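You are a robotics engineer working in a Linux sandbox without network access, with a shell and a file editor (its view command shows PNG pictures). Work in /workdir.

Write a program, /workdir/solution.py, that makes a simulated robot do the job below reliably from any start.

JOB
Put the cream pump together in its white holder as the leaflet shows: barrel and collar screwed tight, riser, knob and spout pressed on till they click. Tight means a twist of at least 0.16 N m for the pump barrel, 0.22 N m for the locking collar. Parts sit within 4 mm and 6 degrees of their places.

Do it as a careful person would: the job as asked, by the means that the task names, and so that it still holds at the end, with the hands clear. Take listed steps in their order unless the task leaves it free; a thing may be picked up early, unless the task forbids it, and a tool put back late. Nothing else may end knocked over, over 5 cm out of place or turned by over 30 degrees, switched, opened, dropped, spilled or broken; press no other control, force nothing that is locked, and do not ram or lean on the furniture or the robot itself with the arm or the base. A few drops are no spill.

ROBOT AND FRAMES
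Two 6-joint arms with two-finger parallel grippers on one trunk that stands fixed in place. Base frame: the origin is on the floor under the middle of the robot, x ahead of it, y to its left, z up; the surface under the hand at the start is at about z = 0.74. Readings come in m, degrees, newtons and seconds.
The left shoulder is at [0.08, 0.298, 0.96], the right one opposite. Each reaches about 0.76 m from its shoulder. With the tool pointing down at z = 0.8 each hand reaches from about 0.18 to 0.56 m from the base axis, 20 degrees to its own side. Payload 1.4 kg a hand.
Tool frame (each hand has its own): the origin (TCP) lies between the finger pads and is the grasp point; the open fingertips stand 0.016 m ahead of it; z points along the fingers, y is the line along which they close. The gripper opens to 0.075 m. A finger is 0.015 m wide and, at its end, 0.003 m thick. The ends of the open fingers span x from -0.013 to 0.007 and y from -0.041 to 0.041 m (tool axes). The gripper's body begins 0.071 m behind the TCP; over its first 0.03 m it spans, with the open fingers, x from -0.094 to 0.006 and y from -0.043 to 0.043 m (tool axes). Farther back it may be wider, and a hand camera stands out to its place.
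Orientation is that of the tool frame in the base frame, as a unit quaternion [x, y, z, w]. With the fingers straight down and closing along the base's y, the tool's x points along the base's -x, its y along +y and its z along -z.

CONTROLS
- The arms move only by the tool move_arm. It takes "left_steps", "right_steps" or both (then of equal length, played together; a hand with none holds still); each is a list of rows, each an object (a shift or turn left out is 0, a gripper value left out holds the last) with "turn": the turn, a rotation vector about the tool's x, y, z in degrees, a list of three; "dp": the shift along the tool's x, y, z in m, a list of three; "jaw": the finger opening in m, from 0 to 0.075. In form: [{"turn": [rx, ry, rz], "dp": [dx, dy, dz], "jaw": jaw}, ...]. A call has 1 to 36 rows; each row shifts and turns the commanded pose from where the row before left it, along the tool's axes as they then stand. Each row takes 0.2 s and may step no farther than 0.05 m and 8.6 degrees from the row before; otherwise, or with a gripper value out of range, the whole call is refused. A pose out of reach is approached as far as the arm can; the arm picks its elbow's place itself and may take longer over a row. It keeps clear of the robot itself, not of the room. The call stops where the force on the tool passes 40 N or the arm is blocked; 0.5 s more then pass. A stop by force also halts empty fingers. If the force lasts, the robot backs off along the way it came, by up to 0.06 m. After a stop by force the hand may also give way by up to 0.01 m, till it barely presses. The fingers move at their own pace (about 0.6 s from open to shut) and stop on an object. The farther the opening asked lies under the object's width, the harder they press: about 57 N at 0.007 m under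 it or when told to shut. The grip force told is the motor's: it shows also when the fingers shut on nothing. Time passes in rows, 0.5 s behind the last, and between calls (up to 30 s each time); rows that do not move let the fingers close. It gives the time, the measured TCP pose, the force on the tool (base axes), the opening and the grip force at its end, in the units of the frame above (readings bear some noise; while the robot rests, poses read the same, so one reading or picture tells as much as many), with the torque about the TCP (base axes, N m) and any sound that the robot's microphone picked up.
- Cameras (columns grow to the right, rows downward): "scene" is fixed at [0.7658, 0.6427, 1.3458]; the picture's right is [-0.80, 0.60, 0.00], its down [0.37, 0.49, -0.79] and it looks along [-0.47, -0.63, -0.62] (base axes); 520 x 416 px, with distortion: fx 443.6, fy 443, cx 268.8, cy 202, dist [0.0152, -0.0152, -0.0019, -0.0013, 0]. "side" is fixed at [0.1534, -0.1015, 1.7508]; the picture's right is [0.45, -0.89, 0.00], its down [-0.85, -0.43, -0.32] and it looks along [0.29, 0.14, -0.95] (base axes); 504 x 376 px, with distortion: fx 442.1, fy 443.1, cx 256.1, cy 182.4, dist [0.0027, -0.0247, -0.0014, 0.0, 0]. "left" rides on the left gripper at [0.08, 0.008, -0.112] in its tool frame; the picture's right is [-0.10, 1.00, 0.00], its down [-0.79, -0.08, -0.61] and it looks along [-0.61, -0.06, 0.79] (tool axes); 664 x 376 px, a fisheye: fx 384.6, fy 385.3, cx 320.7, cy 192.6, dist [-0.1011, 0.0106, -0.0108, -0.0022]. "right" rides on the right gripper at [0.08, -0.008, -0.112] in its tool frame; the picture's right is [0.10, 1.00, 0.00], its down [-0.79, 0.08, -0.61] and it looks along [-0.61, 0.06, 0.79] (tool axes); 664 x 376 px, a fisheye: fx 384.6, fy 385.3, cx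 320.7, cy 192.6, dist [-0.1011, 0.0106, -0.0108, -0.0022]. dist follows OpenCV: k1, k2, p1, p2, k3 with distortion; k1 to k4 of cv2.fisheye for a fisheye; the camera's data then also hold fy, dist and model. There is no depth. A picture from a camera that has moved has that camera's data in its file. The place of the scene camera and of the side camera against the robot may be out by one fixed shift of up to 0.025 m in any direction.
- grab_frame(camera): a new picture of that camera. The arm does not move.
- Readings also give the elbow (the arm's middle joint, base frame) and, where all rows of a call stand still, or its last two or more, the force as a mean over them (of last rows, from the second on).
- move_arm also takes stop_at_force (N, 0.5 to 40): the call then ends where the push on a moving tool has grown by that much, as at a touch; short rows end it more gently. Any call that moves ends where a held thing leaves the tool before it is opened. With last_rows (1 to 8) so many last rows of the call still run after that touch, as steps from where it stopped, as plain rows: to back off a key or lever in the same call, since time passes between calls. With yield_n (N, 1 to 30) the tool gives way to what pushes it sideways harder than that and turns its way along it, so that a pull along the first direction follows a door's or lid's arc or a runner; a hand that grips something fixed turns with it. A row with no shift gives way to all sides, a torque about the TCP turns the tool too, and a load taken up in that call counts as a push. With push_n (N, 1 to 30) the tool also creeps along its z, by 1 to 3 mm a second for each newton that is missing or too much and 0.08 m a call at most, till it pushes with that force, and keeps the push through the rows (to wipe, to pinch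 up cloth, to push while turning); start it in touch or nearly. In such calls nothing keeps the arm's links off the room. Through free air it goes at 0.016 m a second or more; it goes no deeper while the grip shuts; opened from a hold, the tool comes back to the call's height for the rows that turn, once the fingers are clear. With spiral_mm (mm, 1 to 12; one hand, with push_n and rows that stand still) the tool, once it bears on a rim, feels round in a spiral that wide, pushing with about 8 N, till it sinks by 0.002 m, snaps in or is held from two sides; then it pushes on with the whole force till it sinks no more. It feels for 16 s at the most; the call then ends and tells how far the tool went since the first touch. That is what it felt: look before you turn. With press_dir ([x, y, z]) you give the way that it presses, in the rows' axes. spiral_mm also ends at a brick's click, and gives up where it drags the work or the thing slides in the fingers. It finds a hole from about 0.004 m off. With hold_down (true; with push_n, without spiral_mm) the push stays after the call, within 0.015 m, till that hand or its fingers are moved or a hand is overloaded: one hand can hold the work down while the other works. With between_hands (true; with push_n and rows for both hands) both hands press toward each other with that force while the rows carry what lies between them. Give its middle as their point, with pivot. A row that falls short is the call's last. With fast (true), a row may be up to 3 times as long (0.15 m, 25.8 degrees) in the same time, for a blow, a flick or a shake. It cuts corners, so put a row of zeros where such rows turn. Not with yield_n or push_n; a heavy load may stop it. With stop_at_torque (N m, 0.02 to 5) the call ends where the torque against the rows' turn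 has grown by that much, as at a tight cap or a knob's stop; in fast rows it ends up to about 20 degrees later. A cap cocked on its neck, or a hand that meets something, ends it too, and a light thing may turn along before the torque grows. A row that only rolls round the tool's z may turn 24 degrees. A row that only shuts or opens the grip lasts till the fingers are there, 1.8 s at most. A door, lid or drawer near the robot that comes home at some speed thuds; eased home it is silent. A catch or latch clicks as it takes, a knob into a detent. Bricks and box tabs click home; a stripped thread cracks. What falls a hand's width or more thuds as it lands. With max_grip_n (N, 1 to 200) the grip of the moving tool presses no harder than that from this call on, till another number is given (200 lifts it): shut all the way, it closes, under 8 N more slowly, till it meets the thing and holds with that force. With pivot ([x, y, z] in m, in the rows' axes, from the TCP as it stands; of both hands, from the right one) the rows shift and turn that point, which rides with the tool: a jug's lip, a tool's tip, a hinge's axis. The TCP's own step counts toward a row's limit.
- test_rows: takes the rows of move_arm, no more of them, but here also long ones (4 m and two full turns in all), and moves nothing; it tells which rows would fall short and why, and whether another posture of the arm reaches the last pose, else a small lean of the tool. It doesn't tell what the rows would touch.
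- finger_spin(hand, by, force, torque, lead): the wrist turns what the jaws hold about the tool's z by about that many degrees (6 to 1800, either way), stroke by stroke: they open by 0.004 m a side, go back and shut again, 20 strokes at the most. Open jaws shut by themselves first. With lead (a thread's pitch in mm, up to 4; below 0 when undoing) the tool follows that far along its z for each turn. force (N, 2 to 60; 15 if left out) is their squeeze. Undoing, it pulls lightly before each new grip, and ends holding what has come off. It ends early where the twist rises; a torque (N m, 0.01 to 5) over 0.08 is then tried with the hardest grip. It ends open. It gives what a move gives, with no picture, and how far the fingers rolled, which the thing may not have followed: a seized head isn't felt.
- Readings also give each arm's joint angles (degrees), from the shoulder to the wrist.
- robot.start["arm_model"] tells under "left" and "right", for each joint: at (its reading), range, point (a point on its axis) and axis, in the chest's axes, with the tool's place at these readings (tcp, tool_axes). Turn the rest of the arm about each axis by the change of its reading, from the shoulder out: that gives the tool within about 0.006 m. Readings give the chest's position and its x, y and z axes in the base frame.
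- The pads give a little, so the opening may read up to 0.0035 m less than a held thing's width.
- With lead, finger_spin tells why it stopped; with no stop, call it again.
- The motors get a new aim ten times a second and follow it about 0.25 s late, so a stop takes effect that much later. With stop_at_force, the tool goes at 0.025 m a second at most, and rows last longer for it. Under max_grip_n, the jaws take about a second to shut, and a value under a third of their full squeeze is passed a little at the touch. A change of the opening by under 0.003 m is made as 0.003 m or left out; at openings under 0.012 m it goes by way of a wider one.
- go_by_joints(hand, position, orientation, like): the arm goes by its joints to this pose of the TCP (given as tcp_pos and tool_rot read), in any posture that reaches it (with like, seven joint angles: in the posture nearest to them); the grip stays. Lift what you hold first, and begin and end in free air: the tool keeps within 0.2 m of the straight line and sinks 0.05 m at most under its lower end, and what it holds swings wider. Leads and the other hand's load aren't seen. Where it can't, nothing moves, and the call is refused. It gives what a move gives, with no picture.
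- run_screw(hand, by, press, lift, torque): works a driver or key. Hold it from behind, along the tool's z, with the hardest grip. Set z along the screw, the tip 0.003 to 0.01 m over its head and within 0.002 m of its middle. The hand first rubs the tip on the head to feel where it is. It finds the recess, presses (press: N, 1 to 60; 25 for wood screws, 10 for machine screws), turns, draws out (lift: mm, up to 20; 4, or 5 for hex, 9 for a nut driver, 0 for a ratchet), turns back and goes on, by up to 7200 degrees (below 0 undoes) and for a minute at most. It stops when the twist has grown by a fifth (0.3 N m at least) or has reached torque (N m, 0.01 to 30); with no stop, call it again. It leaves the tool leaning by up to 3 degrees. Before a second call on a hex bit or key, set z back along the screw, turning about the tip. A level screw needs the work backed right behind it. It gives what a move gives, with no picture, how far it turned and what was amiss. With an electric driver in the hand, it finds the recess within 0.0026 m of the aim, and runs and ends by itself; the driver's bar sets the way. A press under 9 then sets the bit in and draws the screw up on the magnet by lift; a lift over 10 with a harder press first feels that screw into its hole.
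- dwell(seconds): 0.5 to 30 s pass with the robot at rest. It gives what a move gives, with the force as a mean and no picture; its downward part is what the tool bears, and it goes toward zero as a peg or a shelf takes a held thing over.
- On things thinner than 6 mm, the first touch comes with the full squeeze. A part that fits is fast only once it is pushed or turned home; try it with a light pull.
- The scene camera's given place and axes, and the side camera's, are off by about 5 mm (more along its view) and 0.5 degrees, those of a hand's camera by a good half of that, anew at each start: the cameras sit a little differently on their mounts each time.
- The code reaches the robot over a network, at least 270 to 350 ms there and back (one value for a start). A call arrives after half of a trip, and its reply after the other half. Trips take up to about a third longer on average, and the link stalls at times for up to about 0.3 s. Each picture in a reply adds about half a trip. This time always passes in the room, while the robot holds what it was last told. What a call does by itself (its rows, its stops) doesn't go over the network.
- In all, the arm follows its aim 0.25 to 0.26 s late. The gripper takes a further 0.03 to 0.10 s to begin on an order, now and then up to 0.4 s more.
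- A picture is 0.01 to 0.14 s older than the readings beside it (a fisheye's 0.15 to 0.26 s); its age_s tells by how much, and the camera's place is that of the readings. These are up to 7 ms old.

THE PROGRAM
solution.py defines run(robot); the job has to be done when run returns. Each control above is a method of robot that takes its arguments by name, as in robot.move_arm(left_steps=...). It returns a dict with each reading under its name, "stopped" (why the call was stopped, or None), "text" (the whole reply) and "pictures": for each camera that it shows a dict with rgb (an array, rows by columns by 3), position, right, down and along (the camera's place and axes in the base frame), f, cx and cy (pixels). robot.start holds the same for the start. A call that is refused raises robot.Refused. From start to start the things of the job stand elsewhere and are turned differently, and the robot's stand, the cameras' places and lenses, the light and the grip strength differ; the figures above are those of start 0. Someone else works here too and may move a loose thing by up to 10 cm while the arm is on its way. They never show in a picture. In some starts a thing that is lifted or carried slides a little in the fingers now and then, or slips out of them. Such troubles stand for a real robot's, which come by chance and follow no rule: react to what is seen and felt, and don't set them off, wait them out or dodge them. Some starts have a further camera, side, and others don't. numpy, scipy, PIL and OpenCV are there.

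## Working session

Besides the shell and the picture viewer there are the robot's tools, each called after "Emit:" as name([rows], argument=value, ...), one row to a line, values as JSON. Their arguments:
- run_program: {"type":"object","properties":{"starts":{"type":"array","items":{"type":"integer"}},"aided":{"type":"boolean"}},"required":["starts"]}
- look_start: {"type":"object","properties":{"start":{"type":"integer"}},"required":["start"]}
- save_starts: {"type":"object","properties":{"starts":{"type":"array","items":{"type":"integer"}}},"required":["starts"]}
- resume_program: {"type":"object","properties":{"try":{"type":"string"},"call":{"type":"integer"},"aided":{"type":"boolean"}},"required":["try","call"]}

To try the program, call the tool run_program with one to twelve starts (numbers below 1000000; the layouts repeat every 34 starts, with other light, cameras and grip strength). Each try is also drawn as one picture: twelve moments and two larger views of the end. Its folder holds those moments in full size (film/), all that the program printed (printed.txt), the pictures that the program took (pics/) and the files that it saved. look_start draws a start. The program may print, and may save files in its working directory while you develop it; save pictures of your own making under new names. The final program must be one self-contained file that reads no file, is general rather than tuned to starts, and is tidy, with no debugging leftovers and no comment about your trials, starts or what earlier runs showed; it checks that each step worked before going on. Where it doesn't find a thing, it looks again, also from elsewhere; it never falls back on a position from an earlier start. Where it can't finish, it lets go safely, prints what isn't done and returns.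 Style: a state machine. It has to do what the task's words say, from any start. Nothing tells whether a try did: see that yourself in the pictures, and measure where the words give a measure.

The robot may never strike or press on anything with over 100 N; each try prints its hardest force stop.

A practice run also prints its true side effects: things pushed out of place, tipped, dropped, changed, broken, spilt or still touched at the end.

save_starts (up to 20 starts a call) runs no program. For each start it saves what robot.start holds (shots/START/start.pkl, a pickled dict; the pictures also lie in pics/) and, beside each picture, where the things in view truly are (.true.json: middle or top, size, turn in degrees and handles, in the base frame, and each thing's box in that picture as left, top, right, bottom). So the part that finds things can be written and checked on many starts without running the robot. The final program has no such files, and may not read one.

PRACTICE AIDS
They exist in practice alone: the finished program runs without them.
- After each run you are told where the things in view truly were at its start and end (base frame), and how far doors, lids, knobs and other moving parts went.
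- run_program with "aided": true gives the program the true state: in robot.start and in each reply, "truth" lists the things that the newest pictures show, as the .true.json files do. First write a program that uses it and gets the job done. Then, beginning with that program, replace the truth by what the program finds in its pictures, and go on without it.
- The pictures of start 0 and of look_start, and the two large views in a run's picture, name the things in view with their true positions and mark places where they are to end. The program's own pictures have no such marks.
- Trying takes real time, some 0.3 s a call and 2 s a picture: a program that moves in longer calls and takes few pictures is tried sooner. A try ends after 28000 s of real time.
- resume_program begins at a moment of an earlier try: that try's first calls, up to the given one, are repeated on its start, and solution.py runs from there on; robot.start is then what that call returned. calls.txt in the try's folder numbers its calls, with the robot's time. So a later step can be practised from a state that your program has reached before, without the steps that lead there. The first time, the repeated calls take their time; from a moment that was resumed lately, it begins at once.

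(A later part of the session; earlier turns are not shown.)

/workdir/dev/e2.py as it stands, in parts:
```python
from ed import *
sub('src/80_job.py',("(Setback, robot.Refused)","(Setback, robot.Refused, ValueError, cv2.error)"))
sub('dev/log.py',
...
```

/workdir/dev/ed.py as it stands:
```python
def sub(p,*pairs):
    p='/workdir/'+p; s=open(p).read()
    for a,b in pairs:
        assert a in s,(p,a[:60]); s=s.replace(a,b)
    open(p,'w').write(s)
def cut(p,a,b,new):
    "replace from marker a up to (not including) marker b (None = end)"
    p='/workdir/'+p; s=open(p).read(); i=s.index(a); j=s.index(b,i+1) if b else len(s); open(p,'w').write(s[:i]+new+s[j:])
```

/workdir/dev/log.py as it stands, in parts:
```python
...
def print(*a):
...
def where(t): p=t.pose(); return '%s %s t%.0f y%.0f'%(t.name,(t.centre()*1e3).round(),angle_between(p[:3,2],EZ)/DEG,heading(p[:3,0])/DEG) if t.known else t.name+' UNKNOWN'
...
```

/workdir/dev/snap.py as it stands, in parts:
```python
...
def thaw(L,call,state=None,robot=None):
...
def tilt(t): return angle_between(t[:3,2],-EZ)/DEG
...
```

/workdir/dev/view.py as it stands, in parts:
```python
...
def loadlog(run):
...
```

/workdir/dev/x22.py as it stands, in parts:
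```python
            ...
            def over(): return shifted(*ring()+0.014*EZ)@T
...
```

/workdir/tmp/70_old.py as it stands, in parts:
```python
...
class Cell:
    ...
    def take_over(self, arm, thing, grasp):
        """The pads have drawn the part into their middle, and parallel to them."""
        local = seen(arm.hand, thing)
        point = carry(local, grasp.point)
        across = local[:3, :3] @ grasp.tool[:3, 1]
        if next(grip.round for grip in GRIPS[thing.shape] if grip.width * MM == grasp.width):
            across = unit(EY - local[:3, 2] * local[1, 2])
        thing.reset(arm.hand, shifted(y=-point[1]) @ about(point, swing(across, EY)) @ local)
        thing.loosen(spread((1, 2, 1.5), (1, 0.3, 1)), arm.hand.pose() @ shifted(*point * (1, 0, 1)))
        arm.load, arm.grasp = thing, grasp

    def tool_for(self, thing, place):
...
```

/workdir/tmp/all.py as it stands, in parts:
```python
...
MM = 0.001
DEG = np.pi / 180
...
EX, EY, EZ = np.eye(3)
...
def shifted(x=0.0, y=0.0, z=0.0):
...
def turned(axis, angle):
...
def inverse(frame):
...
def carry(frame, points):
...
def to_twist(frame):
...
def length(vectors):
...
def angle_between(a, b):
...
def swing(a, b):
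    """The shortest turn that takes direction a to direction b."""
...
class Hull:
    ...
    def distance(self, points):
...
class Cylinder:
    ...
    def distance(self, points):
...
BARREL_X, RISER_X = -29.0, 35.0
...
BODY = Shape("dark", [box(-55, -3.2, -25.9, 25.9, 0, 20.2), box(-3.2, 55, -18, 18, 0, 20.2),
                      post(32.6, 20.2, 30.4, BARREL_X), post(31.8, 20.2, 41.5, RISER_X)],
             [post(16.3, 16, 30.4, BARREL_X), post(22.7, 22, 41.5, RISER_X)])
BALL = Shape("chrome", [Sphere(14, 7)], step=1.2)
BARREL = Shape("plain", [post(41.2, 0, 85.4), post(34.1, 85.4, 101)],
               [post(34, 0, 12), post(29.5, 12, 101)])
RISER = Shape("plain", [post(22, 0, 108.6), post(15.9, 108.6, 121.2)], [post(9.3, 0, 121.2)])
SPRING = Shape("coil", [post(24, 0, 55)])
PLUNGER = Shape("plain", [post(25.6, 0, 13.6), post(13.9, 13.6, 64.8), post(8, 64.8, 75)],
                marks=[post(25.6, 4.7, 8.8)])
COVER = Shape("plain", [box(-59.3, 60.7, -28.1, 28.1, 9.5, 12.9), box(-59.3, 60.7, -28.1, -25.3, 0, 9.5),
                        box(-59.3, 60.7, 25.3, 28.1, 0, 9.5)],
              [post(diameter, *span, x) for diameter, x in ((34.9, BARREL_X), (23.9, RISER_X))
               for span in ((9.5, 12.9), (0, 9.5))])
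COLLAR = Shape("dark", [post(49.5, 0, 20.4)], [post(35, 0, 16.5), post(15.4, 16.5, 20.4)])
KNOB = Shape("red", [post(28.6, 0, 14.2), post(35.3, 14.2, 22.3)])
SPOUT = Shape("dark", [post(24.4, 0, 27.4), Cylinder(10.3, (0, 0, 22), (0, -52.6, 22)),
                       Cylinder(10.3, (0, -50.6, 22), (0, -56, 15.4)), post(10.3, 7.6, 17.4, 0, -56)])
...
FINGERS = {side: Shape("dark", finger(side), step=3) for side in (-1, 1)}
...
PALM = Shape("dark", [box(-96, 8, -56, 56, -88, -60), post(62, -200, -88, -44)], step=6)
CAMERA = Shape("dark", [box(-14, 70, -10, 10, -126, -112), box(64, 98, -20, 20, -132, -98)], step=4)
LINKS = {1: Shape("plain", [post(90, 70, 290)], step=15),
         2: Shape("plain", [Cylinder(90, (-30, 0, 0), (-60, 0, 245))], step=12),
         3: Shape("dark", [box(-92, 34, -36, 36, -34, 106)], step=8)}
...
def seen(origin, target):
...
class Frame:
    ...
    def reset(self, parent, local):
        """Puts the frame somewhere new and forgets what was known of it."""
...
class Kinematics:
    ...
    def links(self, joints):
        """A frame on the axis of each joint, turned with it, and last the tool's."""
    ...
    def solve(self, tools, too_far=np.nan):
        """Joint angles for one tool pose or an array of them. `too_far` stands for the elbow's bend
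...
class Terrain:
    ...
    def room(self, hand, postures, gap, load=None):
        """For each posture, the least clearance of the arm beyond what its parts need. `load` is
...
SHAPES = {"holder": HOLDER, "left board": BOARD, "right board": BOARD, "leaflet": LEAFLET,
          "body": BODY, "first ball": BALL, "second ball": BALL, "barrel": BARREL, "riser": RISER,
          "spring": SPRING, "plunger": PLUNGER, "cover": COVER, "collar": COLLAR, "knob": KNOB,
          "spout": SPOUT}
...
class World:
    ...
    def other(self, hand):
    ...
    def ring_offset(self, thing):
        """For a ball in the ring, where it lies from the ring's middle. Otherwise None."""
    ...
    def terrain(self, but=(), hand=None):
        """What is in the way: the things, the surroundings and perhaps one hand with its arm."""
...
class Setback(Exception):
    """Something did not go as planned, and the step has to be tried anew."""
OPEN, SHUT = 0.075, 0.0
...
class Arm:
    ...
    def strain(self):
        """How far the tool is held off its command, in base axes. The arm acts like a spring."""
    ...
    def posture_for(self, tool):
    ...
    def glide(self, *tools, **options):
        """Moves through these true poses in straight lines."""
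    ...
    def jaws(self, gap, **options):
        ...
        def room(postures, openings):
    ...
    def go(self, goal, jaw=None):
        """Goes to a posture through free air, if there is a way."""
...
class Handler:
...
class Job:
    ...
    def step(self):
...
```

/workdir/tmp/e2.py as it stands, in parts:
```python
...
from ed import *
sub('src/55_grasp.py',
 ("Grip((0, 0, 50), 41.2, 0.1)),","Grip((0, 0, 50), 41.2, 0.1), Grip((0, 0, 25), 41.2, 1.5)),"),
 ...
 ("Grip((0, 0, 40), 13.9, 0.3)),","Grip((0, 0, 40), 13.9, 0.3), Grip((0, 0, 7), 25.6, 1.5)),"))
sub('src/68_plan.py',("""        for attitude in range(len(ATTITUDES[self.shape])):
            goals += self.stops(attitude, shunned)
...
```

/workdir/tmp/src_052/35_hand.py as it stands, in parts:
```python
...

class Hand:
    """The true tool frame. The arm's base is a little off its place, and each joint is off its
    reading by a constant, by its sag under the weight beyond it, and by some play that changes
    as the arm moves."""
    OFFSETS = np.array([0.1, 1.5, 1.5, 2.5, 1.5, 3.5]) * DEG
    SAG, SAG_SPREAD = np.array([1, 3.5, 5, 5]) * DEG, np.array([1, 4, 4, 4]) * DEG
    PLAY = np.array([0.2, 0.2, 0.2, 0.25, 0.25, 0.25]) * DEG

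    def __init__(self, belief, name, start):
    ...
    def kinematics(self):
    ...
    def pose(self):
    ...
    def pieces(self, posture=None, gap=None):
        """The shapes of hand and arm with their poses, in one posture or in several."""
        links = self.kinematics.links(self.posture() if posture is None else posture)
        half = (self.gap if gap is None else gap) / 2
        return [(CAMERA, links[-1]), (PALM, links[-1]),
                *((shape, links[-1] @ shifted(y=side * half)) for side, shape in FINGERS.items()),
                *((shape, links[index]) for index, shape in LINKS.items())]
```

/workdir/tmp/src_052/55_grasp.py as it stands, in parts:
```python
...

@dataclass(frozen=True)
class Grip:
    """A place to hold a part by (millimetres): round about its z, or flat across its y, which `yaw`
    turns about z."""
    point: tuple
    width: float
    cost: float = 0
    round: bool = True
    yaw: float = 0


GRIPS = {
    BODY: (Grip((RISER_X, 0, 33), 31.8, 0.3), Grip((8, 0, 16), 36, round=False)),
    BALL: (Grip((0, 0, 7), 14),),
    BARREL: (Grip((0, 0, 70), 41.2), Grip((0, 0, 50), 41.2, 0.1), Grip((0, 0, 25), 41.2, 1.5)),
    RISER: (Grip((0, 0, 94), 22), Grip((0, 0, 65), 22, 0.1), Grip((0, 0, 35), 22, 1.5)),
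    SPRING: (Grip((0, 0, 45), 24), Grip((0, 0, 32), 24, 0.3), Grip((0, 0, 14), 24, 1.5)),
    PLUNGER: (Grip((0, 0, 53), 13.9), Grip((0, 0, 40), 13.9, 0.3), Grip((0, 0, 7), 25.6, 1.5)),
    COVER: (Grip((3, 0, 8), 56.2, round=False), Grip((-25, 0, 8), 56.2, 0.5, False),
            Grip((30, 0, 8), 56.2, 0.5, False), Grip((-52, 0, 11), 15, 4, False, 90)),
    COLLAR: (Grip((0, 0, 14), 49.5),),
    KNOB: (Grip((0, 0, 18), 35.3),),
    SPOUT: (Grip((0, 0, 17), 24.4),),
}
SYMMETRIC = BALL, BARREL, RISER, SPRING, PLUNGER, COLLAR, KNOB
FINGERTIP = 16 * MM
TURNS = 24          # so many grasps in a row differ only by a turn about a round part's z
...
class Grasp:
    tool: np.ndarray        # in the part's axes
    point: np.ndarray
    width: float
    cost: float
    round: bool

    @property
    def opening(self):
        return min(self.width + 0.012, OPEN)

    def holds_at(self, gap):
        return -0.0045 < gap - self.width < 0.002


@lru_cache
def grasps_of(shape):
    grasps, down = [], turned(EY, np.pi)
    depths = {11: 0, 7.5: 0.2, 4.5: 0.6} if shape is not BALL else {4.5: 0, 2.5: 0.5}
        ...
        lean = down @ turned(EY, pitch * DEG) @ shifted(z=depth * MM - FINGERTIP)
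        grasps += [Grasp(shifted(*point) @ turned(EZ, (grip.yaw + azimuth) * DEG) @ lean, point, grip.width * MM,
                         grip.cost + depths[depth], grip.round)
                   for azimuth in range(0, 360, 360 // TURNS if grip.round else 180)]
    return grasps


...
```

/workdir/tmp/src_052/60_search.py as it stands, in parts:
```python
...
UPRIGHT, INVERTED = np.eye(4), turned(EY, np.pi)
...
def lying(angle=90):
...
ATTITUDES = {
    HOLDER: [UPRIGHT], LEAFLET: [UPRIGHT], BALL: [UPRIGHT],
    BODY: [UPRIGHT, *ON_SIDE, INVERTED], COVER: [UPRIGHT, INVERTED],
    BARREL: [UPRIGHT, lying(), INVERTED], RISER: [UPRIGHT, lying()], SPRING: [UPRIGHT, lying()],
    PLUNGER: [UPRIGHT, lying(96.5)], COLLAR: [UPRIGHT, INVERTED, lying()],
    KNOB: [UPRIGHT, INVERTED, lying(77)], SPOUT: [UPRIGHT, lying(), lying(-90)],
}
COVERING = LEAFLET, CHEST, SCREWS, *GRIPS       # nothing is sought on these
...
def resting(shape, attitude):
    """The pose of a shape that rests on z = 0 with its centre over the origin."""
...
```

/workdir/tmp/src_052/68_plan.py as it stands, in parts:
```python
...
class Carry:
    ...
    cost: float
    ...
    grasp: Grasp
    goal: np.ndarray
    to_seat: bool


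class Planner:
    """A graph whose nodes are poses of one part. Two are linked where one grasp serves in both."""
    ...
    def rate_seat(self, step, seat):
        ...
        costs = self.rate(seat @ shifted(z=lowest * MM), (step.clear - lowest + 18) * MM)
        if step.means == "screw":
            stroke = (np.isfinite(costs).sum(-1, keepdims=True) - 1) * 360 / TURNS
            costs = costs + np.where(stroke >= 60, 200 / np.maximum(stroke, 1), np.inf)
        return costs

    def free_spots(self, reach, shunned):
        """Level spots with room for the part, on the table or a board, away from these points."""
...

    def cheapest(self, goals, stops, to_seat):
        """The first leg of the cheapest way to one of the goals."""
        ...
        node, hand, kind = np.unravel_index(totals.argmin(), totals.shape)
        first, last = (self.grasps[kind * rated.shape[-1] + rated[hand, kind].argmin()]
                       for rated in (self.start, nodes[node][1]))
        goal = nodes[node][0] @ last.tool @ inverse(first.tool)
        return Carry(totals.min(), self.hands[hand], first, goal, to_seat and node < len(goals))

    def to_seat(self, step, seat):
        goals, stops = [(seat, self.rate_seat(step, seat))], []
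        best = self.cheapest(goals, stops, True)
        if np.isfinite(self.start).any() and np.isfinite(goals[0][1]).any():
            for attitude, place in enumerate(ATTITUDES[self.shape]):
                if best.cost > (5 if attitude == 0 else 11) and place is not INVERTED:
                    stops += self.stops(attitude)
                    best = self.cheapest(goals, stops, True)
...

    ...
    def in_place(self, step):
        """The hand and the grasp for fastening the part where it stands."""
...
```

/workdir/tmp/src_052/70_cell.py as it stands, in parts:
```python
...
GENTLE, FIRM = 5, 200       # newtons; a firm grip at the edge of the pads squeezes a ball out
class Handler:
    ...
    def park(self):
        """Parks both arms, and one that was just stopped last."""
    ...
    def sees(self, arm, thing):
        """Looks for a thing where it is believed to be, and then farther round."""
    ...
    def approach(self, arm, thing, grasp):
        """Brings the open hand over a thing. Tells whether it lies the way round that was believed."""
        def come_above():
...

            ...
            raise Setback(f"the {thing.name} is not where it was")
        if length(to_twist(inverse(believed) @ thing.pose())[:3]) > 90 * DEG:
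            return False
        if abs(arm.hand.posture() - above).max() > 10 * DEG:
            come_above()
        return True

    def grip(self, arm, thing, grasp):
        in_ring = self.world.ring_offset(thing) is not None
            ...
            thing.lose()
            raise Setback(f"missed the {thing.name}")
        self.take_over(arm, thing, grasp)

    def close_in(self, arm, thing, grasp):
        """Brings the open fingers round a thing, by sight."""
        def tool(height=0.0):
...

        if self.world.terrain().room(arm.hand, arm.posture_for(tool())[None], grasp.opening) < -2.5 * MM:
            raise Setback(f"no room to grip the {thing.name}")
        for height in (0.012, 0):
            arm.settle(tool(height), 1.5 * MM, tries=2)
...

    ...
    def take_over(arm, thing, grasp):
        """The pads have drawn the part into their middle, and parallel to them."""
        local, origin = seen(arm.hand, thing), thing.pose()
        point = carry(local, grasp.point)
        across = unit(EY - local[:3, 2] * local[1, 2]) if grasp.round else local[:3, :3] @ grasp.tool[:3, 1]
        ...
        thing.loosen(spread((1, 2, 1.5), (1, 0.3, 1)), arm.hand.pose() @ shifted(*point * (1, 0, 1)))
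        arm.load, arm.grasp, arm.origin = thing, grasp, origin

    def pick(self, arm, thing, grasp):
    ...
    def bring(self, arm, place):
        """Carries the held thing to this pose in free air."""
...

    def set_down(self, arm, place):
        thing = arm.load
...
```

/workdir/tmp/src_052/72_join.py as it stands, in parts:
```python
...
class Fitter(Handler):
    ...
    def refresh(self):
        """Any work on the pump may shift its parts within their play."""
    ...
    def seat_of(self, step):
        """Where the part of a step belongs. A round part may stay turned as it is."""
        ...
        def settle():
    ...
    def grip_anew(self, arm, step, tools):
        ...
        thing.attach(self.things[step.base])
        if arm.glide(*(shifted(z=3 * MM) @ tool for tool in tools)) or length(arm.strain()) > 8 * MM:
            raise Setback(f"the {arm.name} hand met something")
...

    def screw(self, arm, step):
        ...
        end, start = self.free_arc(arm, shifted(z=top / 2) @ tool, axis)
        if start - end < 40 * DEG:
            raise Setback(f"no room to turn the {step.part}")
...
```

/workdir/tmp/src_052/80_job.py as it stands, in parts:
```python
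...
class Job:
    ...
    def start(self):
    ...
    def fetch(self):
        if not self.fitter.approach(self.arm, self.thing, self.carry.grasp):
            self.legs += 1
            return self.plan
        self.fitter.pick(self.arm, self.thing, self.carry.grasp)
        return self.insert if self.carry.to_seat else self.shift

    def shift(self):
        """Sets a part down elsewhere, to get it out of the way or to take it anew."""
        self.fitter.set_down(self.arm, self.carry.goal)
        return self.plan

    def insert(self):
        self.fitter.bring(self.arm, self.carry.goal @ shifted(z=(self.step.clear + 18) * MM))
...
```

```bash
cd /workdir/dev && cat > /tmp/e1.py <<'EOF'
from ed import *
sub('src/72_join.py',
 ("for tool in tools)) or length(arm.strain()) > 8 * MM:","for tool in tools)) or length(arm.strain()) > 12 * MM:"),
 ("if start - end < 40 * DEG:","if start - end < 20 * DEG:"))
sub('src/55_grasp.py',
 ("    SPOUT: (Grip((0, 0, 17), 24.4),),","    SPOUT: (Grip((0, 0, 17), 24.4), Grip((0, 0, 8), 24.4, 2), Grip((0, -36, 22), 10.3, 8, False, 90)),"))
sub('src/60_search.py',
 ("    KNOB: [UPRIGHT, INVERTED, lying(77)], SPOUT: [UPRIGHT, lying(), lying(-90)],",
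  "    KNOB: [UPRIGHT, INVERTED, lying(77)],\n    SPOUT: [UPRIGHT, lying() @ turned(EZ, 7 * DEG), lying(-90) @ turned(EZ, -7 * DEG), INVERTED],"))
sub('src/35_hand.py',
 ("""        half = (self.gap if gap is None else gap) / 2
        return [(CAMERA, links[-1]), (PALM, links[-1]),
                *((shape, links[-1] @ shifted(y=side * half)) for side, shape in FINGERS.items()),
                *((shape, links[index]) for index, shape in LINKS.items())]
""","""        return [*gripper(links[-1], self.gap if gap is None else gap),
                *((shape, links[index]) for index, shape in LINKS.items())]
"""),
 ("class Hand:",'''def gripper(tool, gap):
    """The shapes of a hand with their poses."""
    fingers = [(shape, tool @ shifted(y=side * gap / 2)) for side, shape in FINGERS.items()]
    return [(CAMERA, tool), (PALM, tool), *fingers]


class Hand:'''))
sub('src/55_grasp.py',
 ("@lru_cache\ndef camera_rosette",'''def room_between(one, other):
    """The least distance between two hands that both have their grasp on one part."""
    gaps = (one.width, other.opening), (one.opening, other.width)
    return min(shape.distance(carry(inverse(place), points)).min() for first, second in gaps
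               for points in [np.vstack([carry(at, piece.skin) for piece, at in gripper(one.tool, first)])]
               for shape, place in gripper(other.tool, second))


@lru_cache
def camera_rosette'''))
sub('src/68_plan.py',
 ('''    goal: np.ndarray
    to_seat: bool
''','''    goal: np.ndarray
    to_seat: bool
    relay: tuple = ()       # from a goal in free air: the other hand's ways to the seat and the table
'''),
 ('''            stroke = (np.isfinite(costs).sum(-1, keepdims=True) - 1) * 360 / TURNS
            costs = costs + np.where(stroke >= 60, 200 / np.maximum(stroke, 1), np.inf)
''','''            ahead, back = (np.cumprod([np.roll(np.isfinite(costs), way * turn, -1) for turn in range(1, TURNS)],
                                      0).sum(0) * 360 / TURNS for way in (1, -1))
            stroke = np.clip(ahead + back, 1, 360)
            costs = costs + np.where(stroke >= 45, 200 / stroke, np.inf) + 2 * (ahead < 30)
'''),
 ('''    def cheapest(self, goals, stops, to_seat):''','''    def leg(self, cost, hand, grasp, node, to_seat):
        """The way to a node with this grasp. A round part ends turned as it suits the hand best."""
        place, rated = node
        kind = grasp // rated.shape[-1]
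        first, last = self.grasps[grasp], self.grasps[kind * rated.shape[-1] + rated[hand, kind].argmin()]
        return Carry(cost, self.hands[hand], first, place @ last.tool @ inverse(first.tool), to_seat)

    def cheapest(self, goals, stops, to_seat):'''),
 ('''        first, last = (self.grasps[kind * rated.shape[-1] + rated[hand, kind].argmin()]
                       for rated in (self.start, nodes[node][1]))
        goal = nodes[node][0] @ last.tool @ inverse(first.tool)
        return Carry(totals.min(), self.hands[hand], first, goal, to_seat and node < len(goals))
''','''        grasp = kind * self.start.shape[-1] + self.start[hand, kind].argmin()
        return self.leg(totals.min(), hand, grasp, nodes[node], to_seat and node < len(goals))

    def meeting(self, giver, grasps):
        """The part's pose in free air at which both hands best reach their grasps, or None."""
        hands = self.hands[giver], self.hands[1 - giver]
        facing = swing(grasps[0].tool[:3, 2] - grasps[1].tool[:3, 2], EY * hands[1].side)
        places = np.array([shifted(x, 0, z) @ turned(EY, roll * DEG) @ facing @ shifted(*-self.shape.centre)
                           for x in (0.3, 0.36, 0.42) for z in (1.0, 1.05) for roll in range(0, 360, 10)])
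        leeway = np.full(len(places), np.inf)
        for (hand, grasp), back in itertools.product(zip(hands, grasps), (0, APART)):
            postures = hand.kinematics.solve(places @ grasp.tool @ shifted(z=-back))
            leeway = np.minimum(leeway, hand.leeway(postures))
            fine = leeway > 6 * DEG
            leeway[fine] *= self.terrain.room(hand, postures[fine], grasp.opening) > 12 * MM
        return places[leeway.argmax()] if leeway.max() > 6 * DEG else None

    def by_both_hands(self, goal, stops):
        """Ways on which one hand passes the part to the other, which can turn it right over."""
        giving = np.where(self.start == self.start.min(-1, keepdims=True), self.start, np.inf).reshape(2, -1)
        taking = goal[1].min(-1).repeat(goal[1].shape[-1], 1)
        pairs = [(giving[hand, first] + taking[1 - hand, second], hand, first, second) for hand in (0, 1)
                 for first in np.flatnonzero(giving[hand] < 12) for second in np.flatnonzero(taking[1 - hand] < 12)
                 if self.grasps[first].tool[:3, 2] @ self.grasps[second].tool[:3, 2] < -0.4]
        for cost, hand, first, second in sorted(pairs)[:3000]:
            grasps = self.grasps[first], self.grasps[second]
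            if room_between(*grasps) > 6 * MM and (place := self.meeting(hand, grasps)) is not None:
                stop = min(stops, key=lambda node: node[1][1 - hand, second // node[1].shape[-1]].min())
                relay = [self.leg(cost, 1 - hand, second, node, node is goal) for node in (goal, stop)]
                yield Carry(cost + 6 * self.LEG, self.hands[hand], grasps[0], place, True, relay)
'''),
 ('''                    best = self.cheapest(goals, stops, True)
        return best
''','''                    best = self.cheapest(goals, stops, True)
            if best.cost > 16 and stops:
                best = min(best, next(self.by_both_hands(goals[0], stops), best), key=lambda way: way.cost)
        return best
'''),
 ('''@dataclass
class Carry:''','''APART = 0.06        # how far a hand stands back before it takes a part from the other, or after giving it


@dataclass
class Carry:'''))
sub('src/70_cell.py',
 ('''        """Brings the open hand over a thing. Tells whether it lies the way round that was believed."""''',
  '''        """Brings the open hand over a thing. Tells whether the grasp still suits it, seen from there."""'''),
 ('''        if length(to_twist(inverse(believed) @ thing.pose())[:3]) > 90 * DEG:
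            return False
''','''        if length(to_twist(inverse(believed) @ thing.pose())[:3]) > 90 * DEG:
            return False
        if self.world.ring_offset(thing) is None:
            posture = arm.posture_for(thing.pose() @ grasp.tool)
            if self.world.terrain().room(arm.hand, posture[None], grasp.opening) < -2.5 * MM:
                return False
'''),
 ('''        if self.world.terrain().room(arm.hand, arm.posture_for(tool())[None], grasp.opening) < -2.5 * MM:
            raise Setback(f"no room to grip the {thing.name}")
''',''),
 ('''    def set_down(self, arm, place):''','''    def take_from_partner(self, arm, grasp):
        """Takes a thing out of the other hand. The hand that ends empty backs out along its fingers."""
        giver, thing = arm.partner, arm.partner.load

        def tool(back=0.0):
            return thing.pose() @ grasp.tool @ shifted(z=-back)

        if not arm.go(arm.posture_for(tool(APART)), grasp.opening):
            raise Setback(f"no free way for the {arm.name} arm")
        empty, opening = arm, grasp.opening
        try:
            for back in (APART, 0.025, 0):
                arm.settle(tool(back), 1.5 * MM, tries=2)
                if not self.sees(arm, thing):
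                    raise Setback(f"the {thing.name} is not to be seen")
            arm.settle(tool(), 1 * MM, tries=3)
            if not grasp.holds_at(arm.jaws(SHUT, max_grip_n=FIRM)):
                raise Setback(f"missed the {thing.name}")
            self.take_over(arm, thing, grasp)
            empty, opening, giver.load = giver, giver.grasp.opening, None
        finally:
            empty.jaws(opening)
            empty.glide(empty.hand.pose() @ shifted(z=-APART), step=0.015)
        empty.park()

    def set_down(self, arm, place):'''))
sub('src/80_job.py',
 ('''        return self.insert if self.carry.to_seat else self.shift
''','''        return self.hand_over if self.carry.relay else self.insert if self.carry.to_seat else self.shift

    def hand_over(self):
        self.fitter.bring(self.arm, self.carry.goal)
        self.arm, (self.carry, to_table) = self.arm.partner, self.carry.relay
        self.arm.origin = to_table.goal
        self.fitter.take_from_partner(self.arm, self.carry.grasp)
        return self.insert
'''),
 ('''        self.legs += 1
        hand, grasp = Planner(self.world, self.thing).in_place(self.step)
        self.arm, self.engaged = self.fitter.arms[hand.name], True
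        self.fitter.approach(self.arm, self.thing, grasp)
        self.fitter.grip(self.arm, self.thing, grasp)
        self.arm.clicked = False
        return self.fasten if self.legs <= self.LEGS else self.finish
''','''        self.legs += 1
        if self.legs > self.LEGS:
            return self.finish
        hand, grasp = Planner(self.world, self.thing).in_place(self.step)
        self.arm, self.engaged = self.fitter.arms[hand.name], True
        if not self.fitter.approach(self.arm, self.thing, grasp):
            return self.regrip
        self.fitter.grip(self.arm, self.thing, grasp)
        self.arm.clicked = False
        return self.fasten
'''))
sub('src/70_cell.py',
 ("        local, origin = seen(arm.hand, thing), thing.pose()\n","        local = seen(arm.hand, thing)\n"),
 ("        arm.load, arm.grasp, arm.origin = thing, grasp, origin\n","        arm.load, arm.grasp = thing, grasp\n"),
 ('''            raise Setback(f"missed the {thing.name}")
        self.take_over(arm, thing, grasp)

    def close_in''','''            raise Setback(f"missed the {thing.name}")
        arm.origin = thing.pose()
        self.take_over(arm, thing, grasp)

    def close_in'''))
EOF
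python /tmp/e1.py 2>&1 || (cp /tmp/e1.py e1.py; python e1.py; rm e1.py)
cat > b12.py <<'EOF'
"b12.py RUN : plans for parts in odd attitudes"
from snap import *
L=loadlog(sys.argv[1]); rng=np.random.default_rng(1)
for part in sys.argv[2].split(','):
    n=[e[1] for e in L if e[0]=='note' and e[2].startswith('== plan '+part)][0]
    for att in range(1,len(ATTITUDES[SHAPES[part]])):
      for k in range(int(sys.argv[3])):
        J=thaw(L,n,'plan'); W=J.world; t=W.things[part]; J.fitter.refresh(); P=Planner(W,t); pl=resting(t.shape,att)
        spots=P.free_spots(0.045,[]); s=spots[rng.integers(len(spots))]+np.r_[rng.uniform(-.01,.01,2),0]
        t.reset(None,shifted(*s)@turned(EZ,rng.uniform(0,7))@pl); t0=time.time()
        c=Planner(W,t).to_seat(J.step,J.fitter.seat_of(J.step))
        g=lambda c:'%s %s'%(c.hand.name[0],(c.grasp.point*1e3).round())
        print(part,att,(s*1e3).round(),'cost %.1f'%c.cost,g(c),'tilt %.0f>%.0f'%(tilt(t.pose()@c.grasp.tool),tilt(c.goal@c.grasp.tool)),'seat' if c.to_seat else 'stop %.1f'%c.goal[2,2],
              'RELAY %s %.0f room %.1f at %s'%(g(c.relay[0]),tilt(c.relay[0].goal@c.relay[0].grasp.tool),room_between(c.grasp,c.relay[0].grasp)*1e3,(carry(c.goal,t.shape.centre)*1e3).round()) if c.relay else '','%.0fs'%(time.time()-t0),flush=True)
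EOF
python b12.py 052_start146 spout,knob,collar,cover,body 2
```

```text
Traceback (most recent call last):
  File "/tmp/e1.py", line 1, in <module>
    from ed import *
ModuleNotFoundError: No module named 'ed'
spout 1 [ 319. -291.  748.] cost 21.0 l [ 0.  0. 17.] tilt 25>66 seat RELAY r [  0. -36.  22.] 40 room 6.2 at [ 300.    0. 1050.] 20s
spout 1 [502. 278. 740.] cost 16.2 l [0. 0. 8.] tilt 21>70 seat RELAY r [  0. -36.  22.] 20 room 6.8 at [ 360.    0. 1050.] 19s
spout 2 [ 311. -201.  748.] cost 16.5 r [0. 0. 8.] tilt 21>96 seat RELAY l [  0. -36.  22.] 20 room 7.1 at [ 420.    0. 1050.] 21s
spout 2 [ 311. -287.  748.] cost 13.5 r [0. 0. 8.] tilt 31>96 seat RELAY l [ 0.  0. 17.] 20 room 7.7 at [ 360.    0. 1050.] 18s
spout 3 [265.  45. 740.] cost inf l [ 0.  0. 17.] tilt 10>170 seat  25s
spout 3 [280. 227. 748.] cost inf l [ 0.  0. 17.] tilt 10>170 seat  25s
knob 1 [266. -30. 740.] cost 11.6 r [ 0.  0. 18.] tilt 0>90 seat RELAY l [ 0.  0. 18.] 20 room 6.4 at [ 300.    0. 1050.] 4s
knob 1 [ 314. -191.  748.] cost 11.6 r [ 0.  0. 18.] tilt 0>91 seat RELAY l [ 0.  0. 18.] 20 room 6.4 at [ 300.    0. 1050.] 5s
knob 2 [523. -92. 740.] cost 4.8 r [ 0.  0. 18.] tilt 23>23 stop 0.2  4s
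knob 2 [268.  58. 740.] cost 2.2 r [ 0.  0. 18.] tilt 37>40 seat  0s
collar 1 [505. -91. 740.] cost 12.2 r [ 0.  0. 14.] tilt 0>90 seat RELAY l [ 0.  0. 14.] 20 room 8.9 at [ 300.    0. 1050.] 4s
collar 1 [257. 323. 748.] cost 12.0 l [ 0.  0. 14.] tilt 0>90 seat RELAY r [ 0.  0. 14.] 30 room 6.3 at [ 360.    0. 1050.] 5s
collar 2 [ 305. -185.  748.] cost 7.0 r [ 0.  0. 14.] tilt 10>10 stop 0.0  4s
collar 2 [502. 141. 740.] cost 5.2 l [ 0.  0. 14.] tilt 33>60 seat  1s
cover 1 [506. 142. 740.] cost 11.6 l [3. 0. 8.] tilt 0>88 seat RELAY r [30.  0.  8.] 20 room 6.2 at [ 300.    0. 1050.] 3s
cover 1 [524.  -6. 740.] cost 13.8 r [30.  0.  8.] tilt 20>90 seat RELAY l [3. 0. 8.] 30 room 7.9 at [ 300.    0. 1050.] 2s
body 1 [297. 236. 748.] cost 6.0 l [35.  0. 33.] tilt 50>40 stop 1.0  7s
body 1 [257. 326. 748.] cost inf l [35.  0. 33.] tilt 90>170 seat  0s
body 2 [297. 224. 748.] cost inf l [35.  0. 33.] tilt 90>170 seat  0s
body 2 [ 521. -178.  740.] cost 3.9 r [35.  0. 33.] tilt 33>60 seat  0s
body 3 [262. 344. 748.] cost 9.9 l [ 8.  0. 16.] tilt 0>88 seat RELAY r [35.  0. 33.] 10 room 6.3 at [ 300.    0. 1050.] 12s
body 3 [272. -58. 740.] cost 10.0 r [ 8.  0. 16.] tilt 0>91 seat RELAY l [35.  0. 33.] 20 room 6.8 at [ 300.    0. 1050.] 12s
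```

```bash
cd /workdir/dev && cat > e1.py <<'EOF'
from ed import *
cut('src/55_grasp.py','@dataclass(frozen=True)\nclass Grip:','SYMMETRIC = ','''@dataclass(frozen=True)
class Grip:
    """A place to hold a part by (millimetres): across one of its axes, or else anywhere round its z."""
    point: tuple
    width: float
    cost: float = 0
    across: np.ndarray = None


GRIPS = {
    BODY: (Grip((RISER_X, 0, 33), 31.8, 0.3), Grip((8, 0, 16), 36, 0, EY),
           Grip((3, -14, 10), 20.2, 3, EZ), Grip((3, 14, 10), 20.2, 3, EZ)),
    BALL: (Grip((0, 0, 7), 14),),
    BARREL: (Grip((0, 0, 70), 41.2), Grip((0, 0, 50), 41.2, 0.1), Grip((0, 0, 25), 41.2, 1.5)),
    RISER: (Grip((0, 0, 94), 22), Grip((0, 0, 65), 22, 0.1), Grip((0, 0, 35), 22, 1.5)),
    SPRING: (Grip((0, 0, 45), 24), Grip((0, 0, 32), 24, 0.3), Grip((0, 0, 14), 24, 1.5)),
    PLUNGER: (Grip((0, 0, 53), 13.9), Grip((0, 0, 40), 13.9, 0.3), Grip((0, 0, 7), 25.6, 1.5)),
    COVER: (Grip((3, 0, 8), 56.2, 0, EY), Grip((-25, 0, 8), 56.2, 0.5, EY), Grip((30, 0, 8), 56.2, 0.5, EY),
            Grip((-52, 0, 11), 15, 4, EX)),
    COLLAR: (Grip((0, 0, 14), 49.5),),
    KNOB: (Grip((0, 0, 18), 35.3),),
    SPOUT: (Grip((0, 0, 17), 24.4), Grip((0, 0, 8), 24.4, 2),
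            Grip((0, -34, 22), 10.3, 2, EX), Grip((0, -34, 22), 10.3, 2, EZ)),
}
''')
sub('src/55_grasp.py',
 ('''        grasps += [Grasp(shifted(*point) @ turned(EZ, (grip.yaw + azimuth) * DEG) @ lean, point, grip.width * MM,
                         grip.cost + depths[depth], grip.round)
                   for azimuth in range(0, 360, 360 // TURNS if grip.round else 180)]
''','''        is_round = grip.across is None
        frame = shifted(*point) @ swing(EY, EY if is_round else grip.across)
        grasps += [Grasp(frame @ turned(EZ, azimuth * DEG) @ lean, point, grip.width * MM,
                         grip.cost + depths[depth], is_round)
                   for azimuth in range(0, 360, 360 // TURNS if is_round else 180)]
'''),
 ('''    def holds_at(self, gap):''','''    @property
    def pads(self):
        return carry(self.tool, [(0, side * self.width / 2, 0.01) for side in FINGERS])

    def holds_at(self, gap):'''))
sub('src/68_plan.py',
 ('''        if step.means == "screw":
            ahead''','''        if step.means == "press":       # a push beside the part's axis would cock it
            costs[:, np.reshape([grasp.point[:2].any() for grasp in self.grasps], costs.shape[1:])] = np.inf
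        if step.means == "screw":
            ahead'''),
 ('''        pairs = [(giving[hand, first] + taking[1 - hand, second], hand, first, second) for hand in (0, 1)
                 for first in np.flatnonzero(giving[hand] < 12) for second in np.flatnonzero(taking[1 - hand] < 12)
                 if self.grasps[first].tool[:3, 2] @ self.grasps[second].tool[:3, 2] < -0.4]
''','''        pads, pairs = np.array([grasp.pads for grasp in self.grasps]), []
        fingers = np.array([grasp.tool[:3, 2] for grasp in self.grasps])
        for hand, first in np.argwhere(giving < 12):
            spaced = length(pads[:, None] - pads[first][:, None]).min((1, 2)) > 16 * MM
            suitable = spaced & (fingers @ fingers[first] < -0.4) & (taking[1 - hand] < 12)
            pairs += [(giving[hand, first] + taking[1 - hand, second], hand, first, second)
                      for second in np.flatnonzero(suitable)]
'''))
EOF
python e1.py && python b12.py 052_start146 spout,body 3
```

```text
spout 1 [ 319. -291.  748.] cost inf l [ 0.  0. 17.] tilt 80>170 seat  23s
spout 1 [502. 278. 740.] cost inf l [ 0.  0. 17.] tilt 80>170 seat  21s
spout 1 [ 311. -201.  748.] cost 13.1 l [0. 0. 8.] tilt 50>72 seat RELAY r [ 0.  0. 17.] 40 room 6.6 at [ 300.   -0. 1050.] 23s
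spout 2 [ 311. -287.  748.] cost 13.5 r [0. 0. 8.] tilt 31>96 seat RELAY l [ 0.  0. 17.] 20 room 7.7 at [ 360.    0. 1050.] 21s
spout 2 [265.  45. 740.] cost inf l [ 0.  0. 17.] tilt 100>170 seat  23s
spout 2 [280. 227. 748.] cost 13.6 r [0. 0. 8.] tilt 50>74 seat RELAY l [ 0.  0. 17.] 40 room 6.6 at [ 300.    0. 1050.] 22s
spout 3 [266. -30. 740.] cost 11.9 l [0. 0. 8.] tilt 20>93 seat RELAY r [ 0.  0. 17.] 10 room 6.9 at [ 300.    0. 1050.] 24s
spout 3 [ 314. -191.  748.] cost 11.1 r [0. 0. 8.] tilt 0>90 seat RELAY l [ 0.  0. 17.] 30 room 6.3 at [ 360.    0. 1050.] 24s
spout 3 [523. -92. 740.] cost 11.9 r [0. 0. 8.] tilt 40>97 seat RELAY l [ 0.  0. 17.] 20 room 6.8 at [ 420.    0. 1050.] 24s
body 1 [272. -42. 740.] cost 11.0 l [ 3. 14. 10.] tilt 0>0 stop 0.0  14s
body 1 [ 509. -183.  740.] cost 7.0 l [35.  0. 33.] tilt 50>40 stop 1.0  7s
body 1 [489.   3. 740.] cost 6.0 r [35.  0. 33.] tilt 50>40 stop 1.0  7s
body 2 [285. 235. 748.] cost 3.3 l [35.  0. 33.] tilt 30>60 seat  0s
body 2 [ 306. -279.  748.] cost 5.2 r [35.  0. 33.] tilt 33>60 seat  8s
body 2 [ 310. -278.  748.] cost 9.2 r [  3. -14.  10.] tilt 20>20 stop 0.0  15s
body 3 [268. 330. 748.] cost inf l [35.  0. 33.] tilt 10>170 seat  0s
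body 3 [297. 236. 748.] cost 9.9 l [ 8.  0. 16.] tilt 0>88 seat RELAY r [35.  0. 33.] 10 room 6.3 at [ 300.    0. 1050.] 14s
body 3 [257. 326. 748.] cost 10.0 l [ 8.  0. 16.] tilt 0>88 seat RELAY r [35.  0. 33.] 10 room 6.3 at [ 300.    0. 1050.] 14s
```

```bash
cd /workdir/dev && grep -n "spaced\|across" ../src/68_plan.py ../src/55_grasp.py | head
cat > b13.py <<'EOF'
from snap import *
L=loadlog('052_start146'); part='spout'
n=[e[1] for e in L if e[0]=='note' and e[2].startswith('== plan '+part)][0]
J=thaw(L,n,'plan'); W=J.world; t=W.things[part]; J.fitter.refresh()
for att in (1,2):
  for yaw in range(0,360,45):
    t.reset(None,shifted(0.319,-0.291,0.748)@turned(EZ,yaw*DEG)@resting(t.shape,att)); P=Planner(W,t)
    s=P.start.reshape(2,-1); out={}
    for h,k in np.argwhere(np.isfinite(s)):
        g=P.grasps[k]; key=tuple((g.point*1e3).round().astype(int).tolist()); out.setdefault(key,[]).append((s[h,k],angle_between(g.tool[:3,2],-EZ)/DEG))
    print(att,yaw,{k:(len(v),round(float(min(x[0] for x in v)),1),round(min(x[1] for x in v)),round(max(x[1] for x in v))) for k,v in out.items()})
EOF
python b13.py
```

```text
../src/68_plan.py:124:            spaced = length(pads[:, None] - pads[first][:, None]).min((1, 2)) > 16 * MM
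../src/68_plan.py:125:            suitable = spaced & (fingers @ fingers[first] < -0.4) & (taking[1 - hand] < 12)
../src/55_grasp.py:7:    """A place to hold a part by (millimetres): across one of its axes, or else anywhere round its z."""
../src/55_grasp.py:11:    across: np.ndarray = None
../src/55_grasp.py:61:        is_round = grip.across is None
../src/55_grasp.py:62:        frame = shifted(*point) @ swing(EY, EY if is_round else grip.across)
../src/55_grasp.py:111:    """A preference for looking down at these points across another eye's line of sight."""
1 0 {(0, 0, 17): (5, 3.6, 80, 100), (0, 0, 8): (8, 2.5, 80, 100), (0, -34, 22): (18, 1.7, 90, 90)}
1 45 {(0, 0, 17): (5, 3.6, 80, 100), (0, 0, 8): (10, 2.6, 80, 120), (0, -34, 22): (11, 1.7, 90, 90)}
1 90 {(0, 0, 8): (44, 1.9, 50, 130), (0, 0, 17): (6, 4.2, 80, 100), (0, -34, 22): (8, 1.7, 90, 90)}
1 135 {(0, 0, 17): (2, 3.7, 90, 100), (0, 0, 8): (30, 1.9, 50, 120), (0, -34, 22): (11, 1.7, 90, 90)}
1 180 {(0, -34, 22): (19, 1.7, 90, 90), (0, 0, 17): (3, 3.6, 80, 100), (0, 0, 8): (28, 1.9, 70, 120)}
1 225 {(0, 0, 17): (1, 5.8, 80, 80), (0, 0, 8): (26, 2.1, 40, 110), (0, -34, 22): (8, 1.8, 90, 90)}
1 270 {(0, 0, 8): (42, 1.9, 50, 140), (0, 0, 17): (2, 3.8, 90, 100), (0, -34, 22): (4, 1.8, 90, 90)}
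1 315 {(0, 0, 8): (29, 2.5, 80, 140), (0, 0, 17): (5, 3.7, 80, 100), (0, -34, 22): (8, 1.8, 90, 90)}
2 0 {(0, 0, 17): (5, 3.6, 80, 100), (0, 0, 8): (25, 1.9, 70, 110), (0, -34, 22): (18, 1.7, 90, 90)}
2 45 {(0, 0, 17): (4, 3.6, 90, 100), (0, 0, 8): (31, 1.9, 50, 120), (0, -34, 22): (11, 1.7, 90, 90)}
2 90 {(0, 0, 8): (47, 1.9, 50, 140), (0, 0, 17): (6, 4.2, 80, 100), (0, -34, 22): (8, 1.7, 90, 90)}
2 135 {(0, 0, 17): (3, 3.6, 80, 100), (0, 0, 8): (10, 2.6, 80, 120), (0, -34, 22): (11, 1.7, 90, 90)}
2 180 {(0, -34, 22): (19, 1.7, 90, 90), (0, 0, 17): (3, 3.6, 80, 100), (0, 0, 8): (6, 2.6, 80, 100)}
2 225 {(0, -34, 22): (11, 1.8, 90, 90), (0, 0, 17): (1, 6.0, 100, 100), (0, 0, 8): (19, 2.5, 90, 140)}
2 270 {(0, 0, 17): (3, 3.8, 80, 100), (0, 0, 8): (42, 1.9, 50, 130), (0, -34, 22): (4, 1.8, 90, 90)}
2 315 {(0, 0, 8): (35, 1.9, 50, 120), (0, 0, 17): (5, 3.7, 80, 100), (0, -34, 22): (7, 1.8, 90, 90)}
```

```bash
cd /workdir/dev && python - <<'EOF'
from ed import *
sub('src/68_plan.py',("fingers[first] < -0.4)","fingers[first] < 0.05)"))
EOF
python b12.py 052_start146 spout 4
```

```text
spout 1 [ 319. -291.  748.] cost inf l [ 0.  0. 17.] tilt 80>170 seat  32s
spout 1 [502. 278. 740.] cost 12.6 l [  0. -34.  22.] tilt 7>60 seat RELAY r [ 0.  0. 17.] 0 room 6.3 at [ 360.    0. 1050.] 21s
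spout 1 [ 311. -201.  748.] cost 13.1 l [0. 0. 8.] tilt 50>72 seat RELAY r [ 0.  0. 17.] 40 room 6.6 at [ 300.   -0. 1050.] 24s
spout 1 [ 311. -287.  748.] cost 13.6 l [0. 0. 8.] tilt 50>72 seat RELAY r [ 0.  0. 17.] 40 room 6.6 at [ 300.    0. 1050.] 24s
spout 2 [265.  45. 740.] cost 13.5 l [  0. -34.  22.] tilt 7>48 seat RELAY r [ 0.  0. 17.] 10 room 6.9 at [ 300.    0. 1000.] 24s
spout 2 [280. 227. 748.] cost 13.6 r [0. 0. 8.] tilt 50>74 seat RELAY l [ 0.  0. 17.] 40 room 6.6 at [ 300.    0. 1050.] 24s
spout 2 [266. -30. 740.] cost 11.8 l [  0. -34.  22.] tilt 3>47 seat RELAY r [ 0.  0. 17.] 10 room 6.5 at [ 300.    0. 1000.] 21s
spout 2 [ 314. -191.  748.] cost 12.4 r [0. 0. 8.] tilt 12>95 seat RELAY l [ 0.  0. 17.] 20 room 6.3 at [ 360.    0. 1050.] 22s
spout 3 [523. -92. 740.] cost 11.9 r [0. 0. 8.] tilt 40>97 seat RELAY l [ 0.  0. 17.] 20 room 6.8 at [ 420.    0. 1050.] 21s
spout 3 [268.  58. 740.] cost 11.0 l [0. 0. 8.] tilt 0>90 seat RELAY r [ 0.  0. 17.] 20 room 6.4 at [ 300.    0. 1050.] 20s
spout 3 [505. -91. 740.] cost 11.6 r [0. 0. 8.] tilt 10>93 seat RELAY l [ 0.  0. 17.] 30 room 6.8 at [ 420.    0. 1050.] 22s
spout 3 [257. 323. 748.] cost 11.1 l [0. 0. 8.] tilt 0>90 seat RELAY r [ 0.  0. 17.] 20 room 6.4 at [ 300.    0. 1050.] 21s
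```

```bash
cd /workdir/dev && python - <<'EOF'
from ed import *
cut('src/55_grasp.py','def room_between','@lru_cache\ndef camera_rosette','''def hands_clear(one, other):
    """Whether two hands can have these grasps on one part, each with the other one open."""
    for gap, other_gap in (one.width, other.opening), (one.opening, other.width):
        points = np.vstack([carry(place, shape.skin) for shape, place in gripper(one.tool, gap)])
        if any(shape.distance(carry(inverse(place), points)).min() < 6 * MM
               for shape, place in reversed(gripper(other.tool, other_gap))):
            return False
    return True


''')
sub('src/68_plan.py',("room_between(*grasps) > 6 * MM and","hands_clear(*grasps) and"),("sorted(pairs)[:3000]","sorted(pairs)[:20000]"))
sub('dev/b12.py',(" room %.1f at"," at"),("room_between(c.grasp,c.relay[0].grasp)*1e3,",""))
EOF
python b12.py 052_start146 spout 1; python b12.py 052_start139 spout,knob,collar,cover 2 | cut -c1-150
```

```text
spout 1 [ 319. -291.  748.] cost inf l [ 0.  0. 17.] tilt 80>170 seat  26s
spout 2 [502. 278. 740.] cost 12.8 l [  0. -34.  22.] tilt 3>47 seat RELAY r [ 0.  0. 17.] 10 at [ 300.    0. 1000.] 22s
spout 3 [ 311. -201.  748.] cost 11.3 r [0. 0. 8.] tilt 0>90 seat RELAY l [ 0.  0. 17.] 30 at [ 300.    0. 1050.] 22s
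spout 1 [435. 245. 748.] cost 13.6 l [0. 0. 8.] tilt 50>72 seat RELAY r [ 0.  0. 17.] 40 at [ 300.    0. 1050.] 24s
spout 1 [422. 250. 748.] cost 13.7 l [0. 0. 8.] tilt 50>72 seat RELAY r [ 0.  0. 17.] 40 at [ 300.   -0. 1050.] 23s
spout 2 [ 359. -229.  748.] cost 13.7 r [0. 0. 8.] tilt 12>95 seat RELAY l [ 0.  0. 17.] 20 at [ 360.    0. 1050.] 24s
spout 2 [343. 113. 740.] cost inf l [ 0.  0. 17.] tilt 100>170 seat  25s
spout 3 [ 361. -135.  748.] cost 11.3 r [0. 0. 8.] tilt 0>90 seat RELAY l [ 0.  0. 17.] 30 at [ 360.    0. 1050.] 24s
spout 3 [ 352. -225.  748.] cost 11.5 r [0. 0. 8.] tilt 0>90 seat RELAY l [ 0.  0. 17.] 40 at [ 360.    0. 1050.] 25s
knob 1 [362.  38. 740.] cost 11.8 r [ 0.  0. 18.] tilt 0>90 seat RELAY l [ 0.  0. 18.] 30 at [ 360.    0. 1050.] 6s
knob 1 [346. 117. 740.] cost 12.3 l [ 0.  0. 18.] tilt 0>90 seat RELAY r [ 0.  0. 18.] 50 at [ 420.    0. 1050.] 6s
knob 2 [ 555. -208.  740.] cost 4.8 r [ 0.  0. 18.] tilt 15>80 seat  0s
knob 2 [ 364. -122.  748.] cost 3.5 r [ 0.  0. 18.] tilt 37>40 seat  0s
collar 1 [ 537. -203.  740.] cost 12.4 r [ 0.  0. 14.] tilt 0>89 seat RELAY l [ 0.  0. 14.] 30 at [ 360.    0. 1050.] 6s
collar 1 [ 537. -309.  740.] cost 12.3 r [ 0.  0. 14.] tilt 0>89 seat RELAY l [ 0.  0. 14.] 30 at [ 360.    0. 1050.] 6s
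collar 2 [ 357. -121.  748.] cost 5.3 l [ 0.  0. 14.] tilt 30>60 seat  2s
collar 2 [410. 349. 748.] cost 4.7 l [ 0.  0. 14.] tilt 20>70 seat  0s
cover 1 [414. 350. 748.] cost 12.2 l [3. 0. 8.] tilt 0>88 seat RELAY r [30.  0.  8.] 50 at [ 420.    0. 1050.] 1s
cover 1 [ 552. -114.  740.] cost 13.4 r [30.  0.  8.] tilt 10>90 seat RELAY l [3. 0. 8.] 30 at [ 360.    0. 1050.] 1s
```

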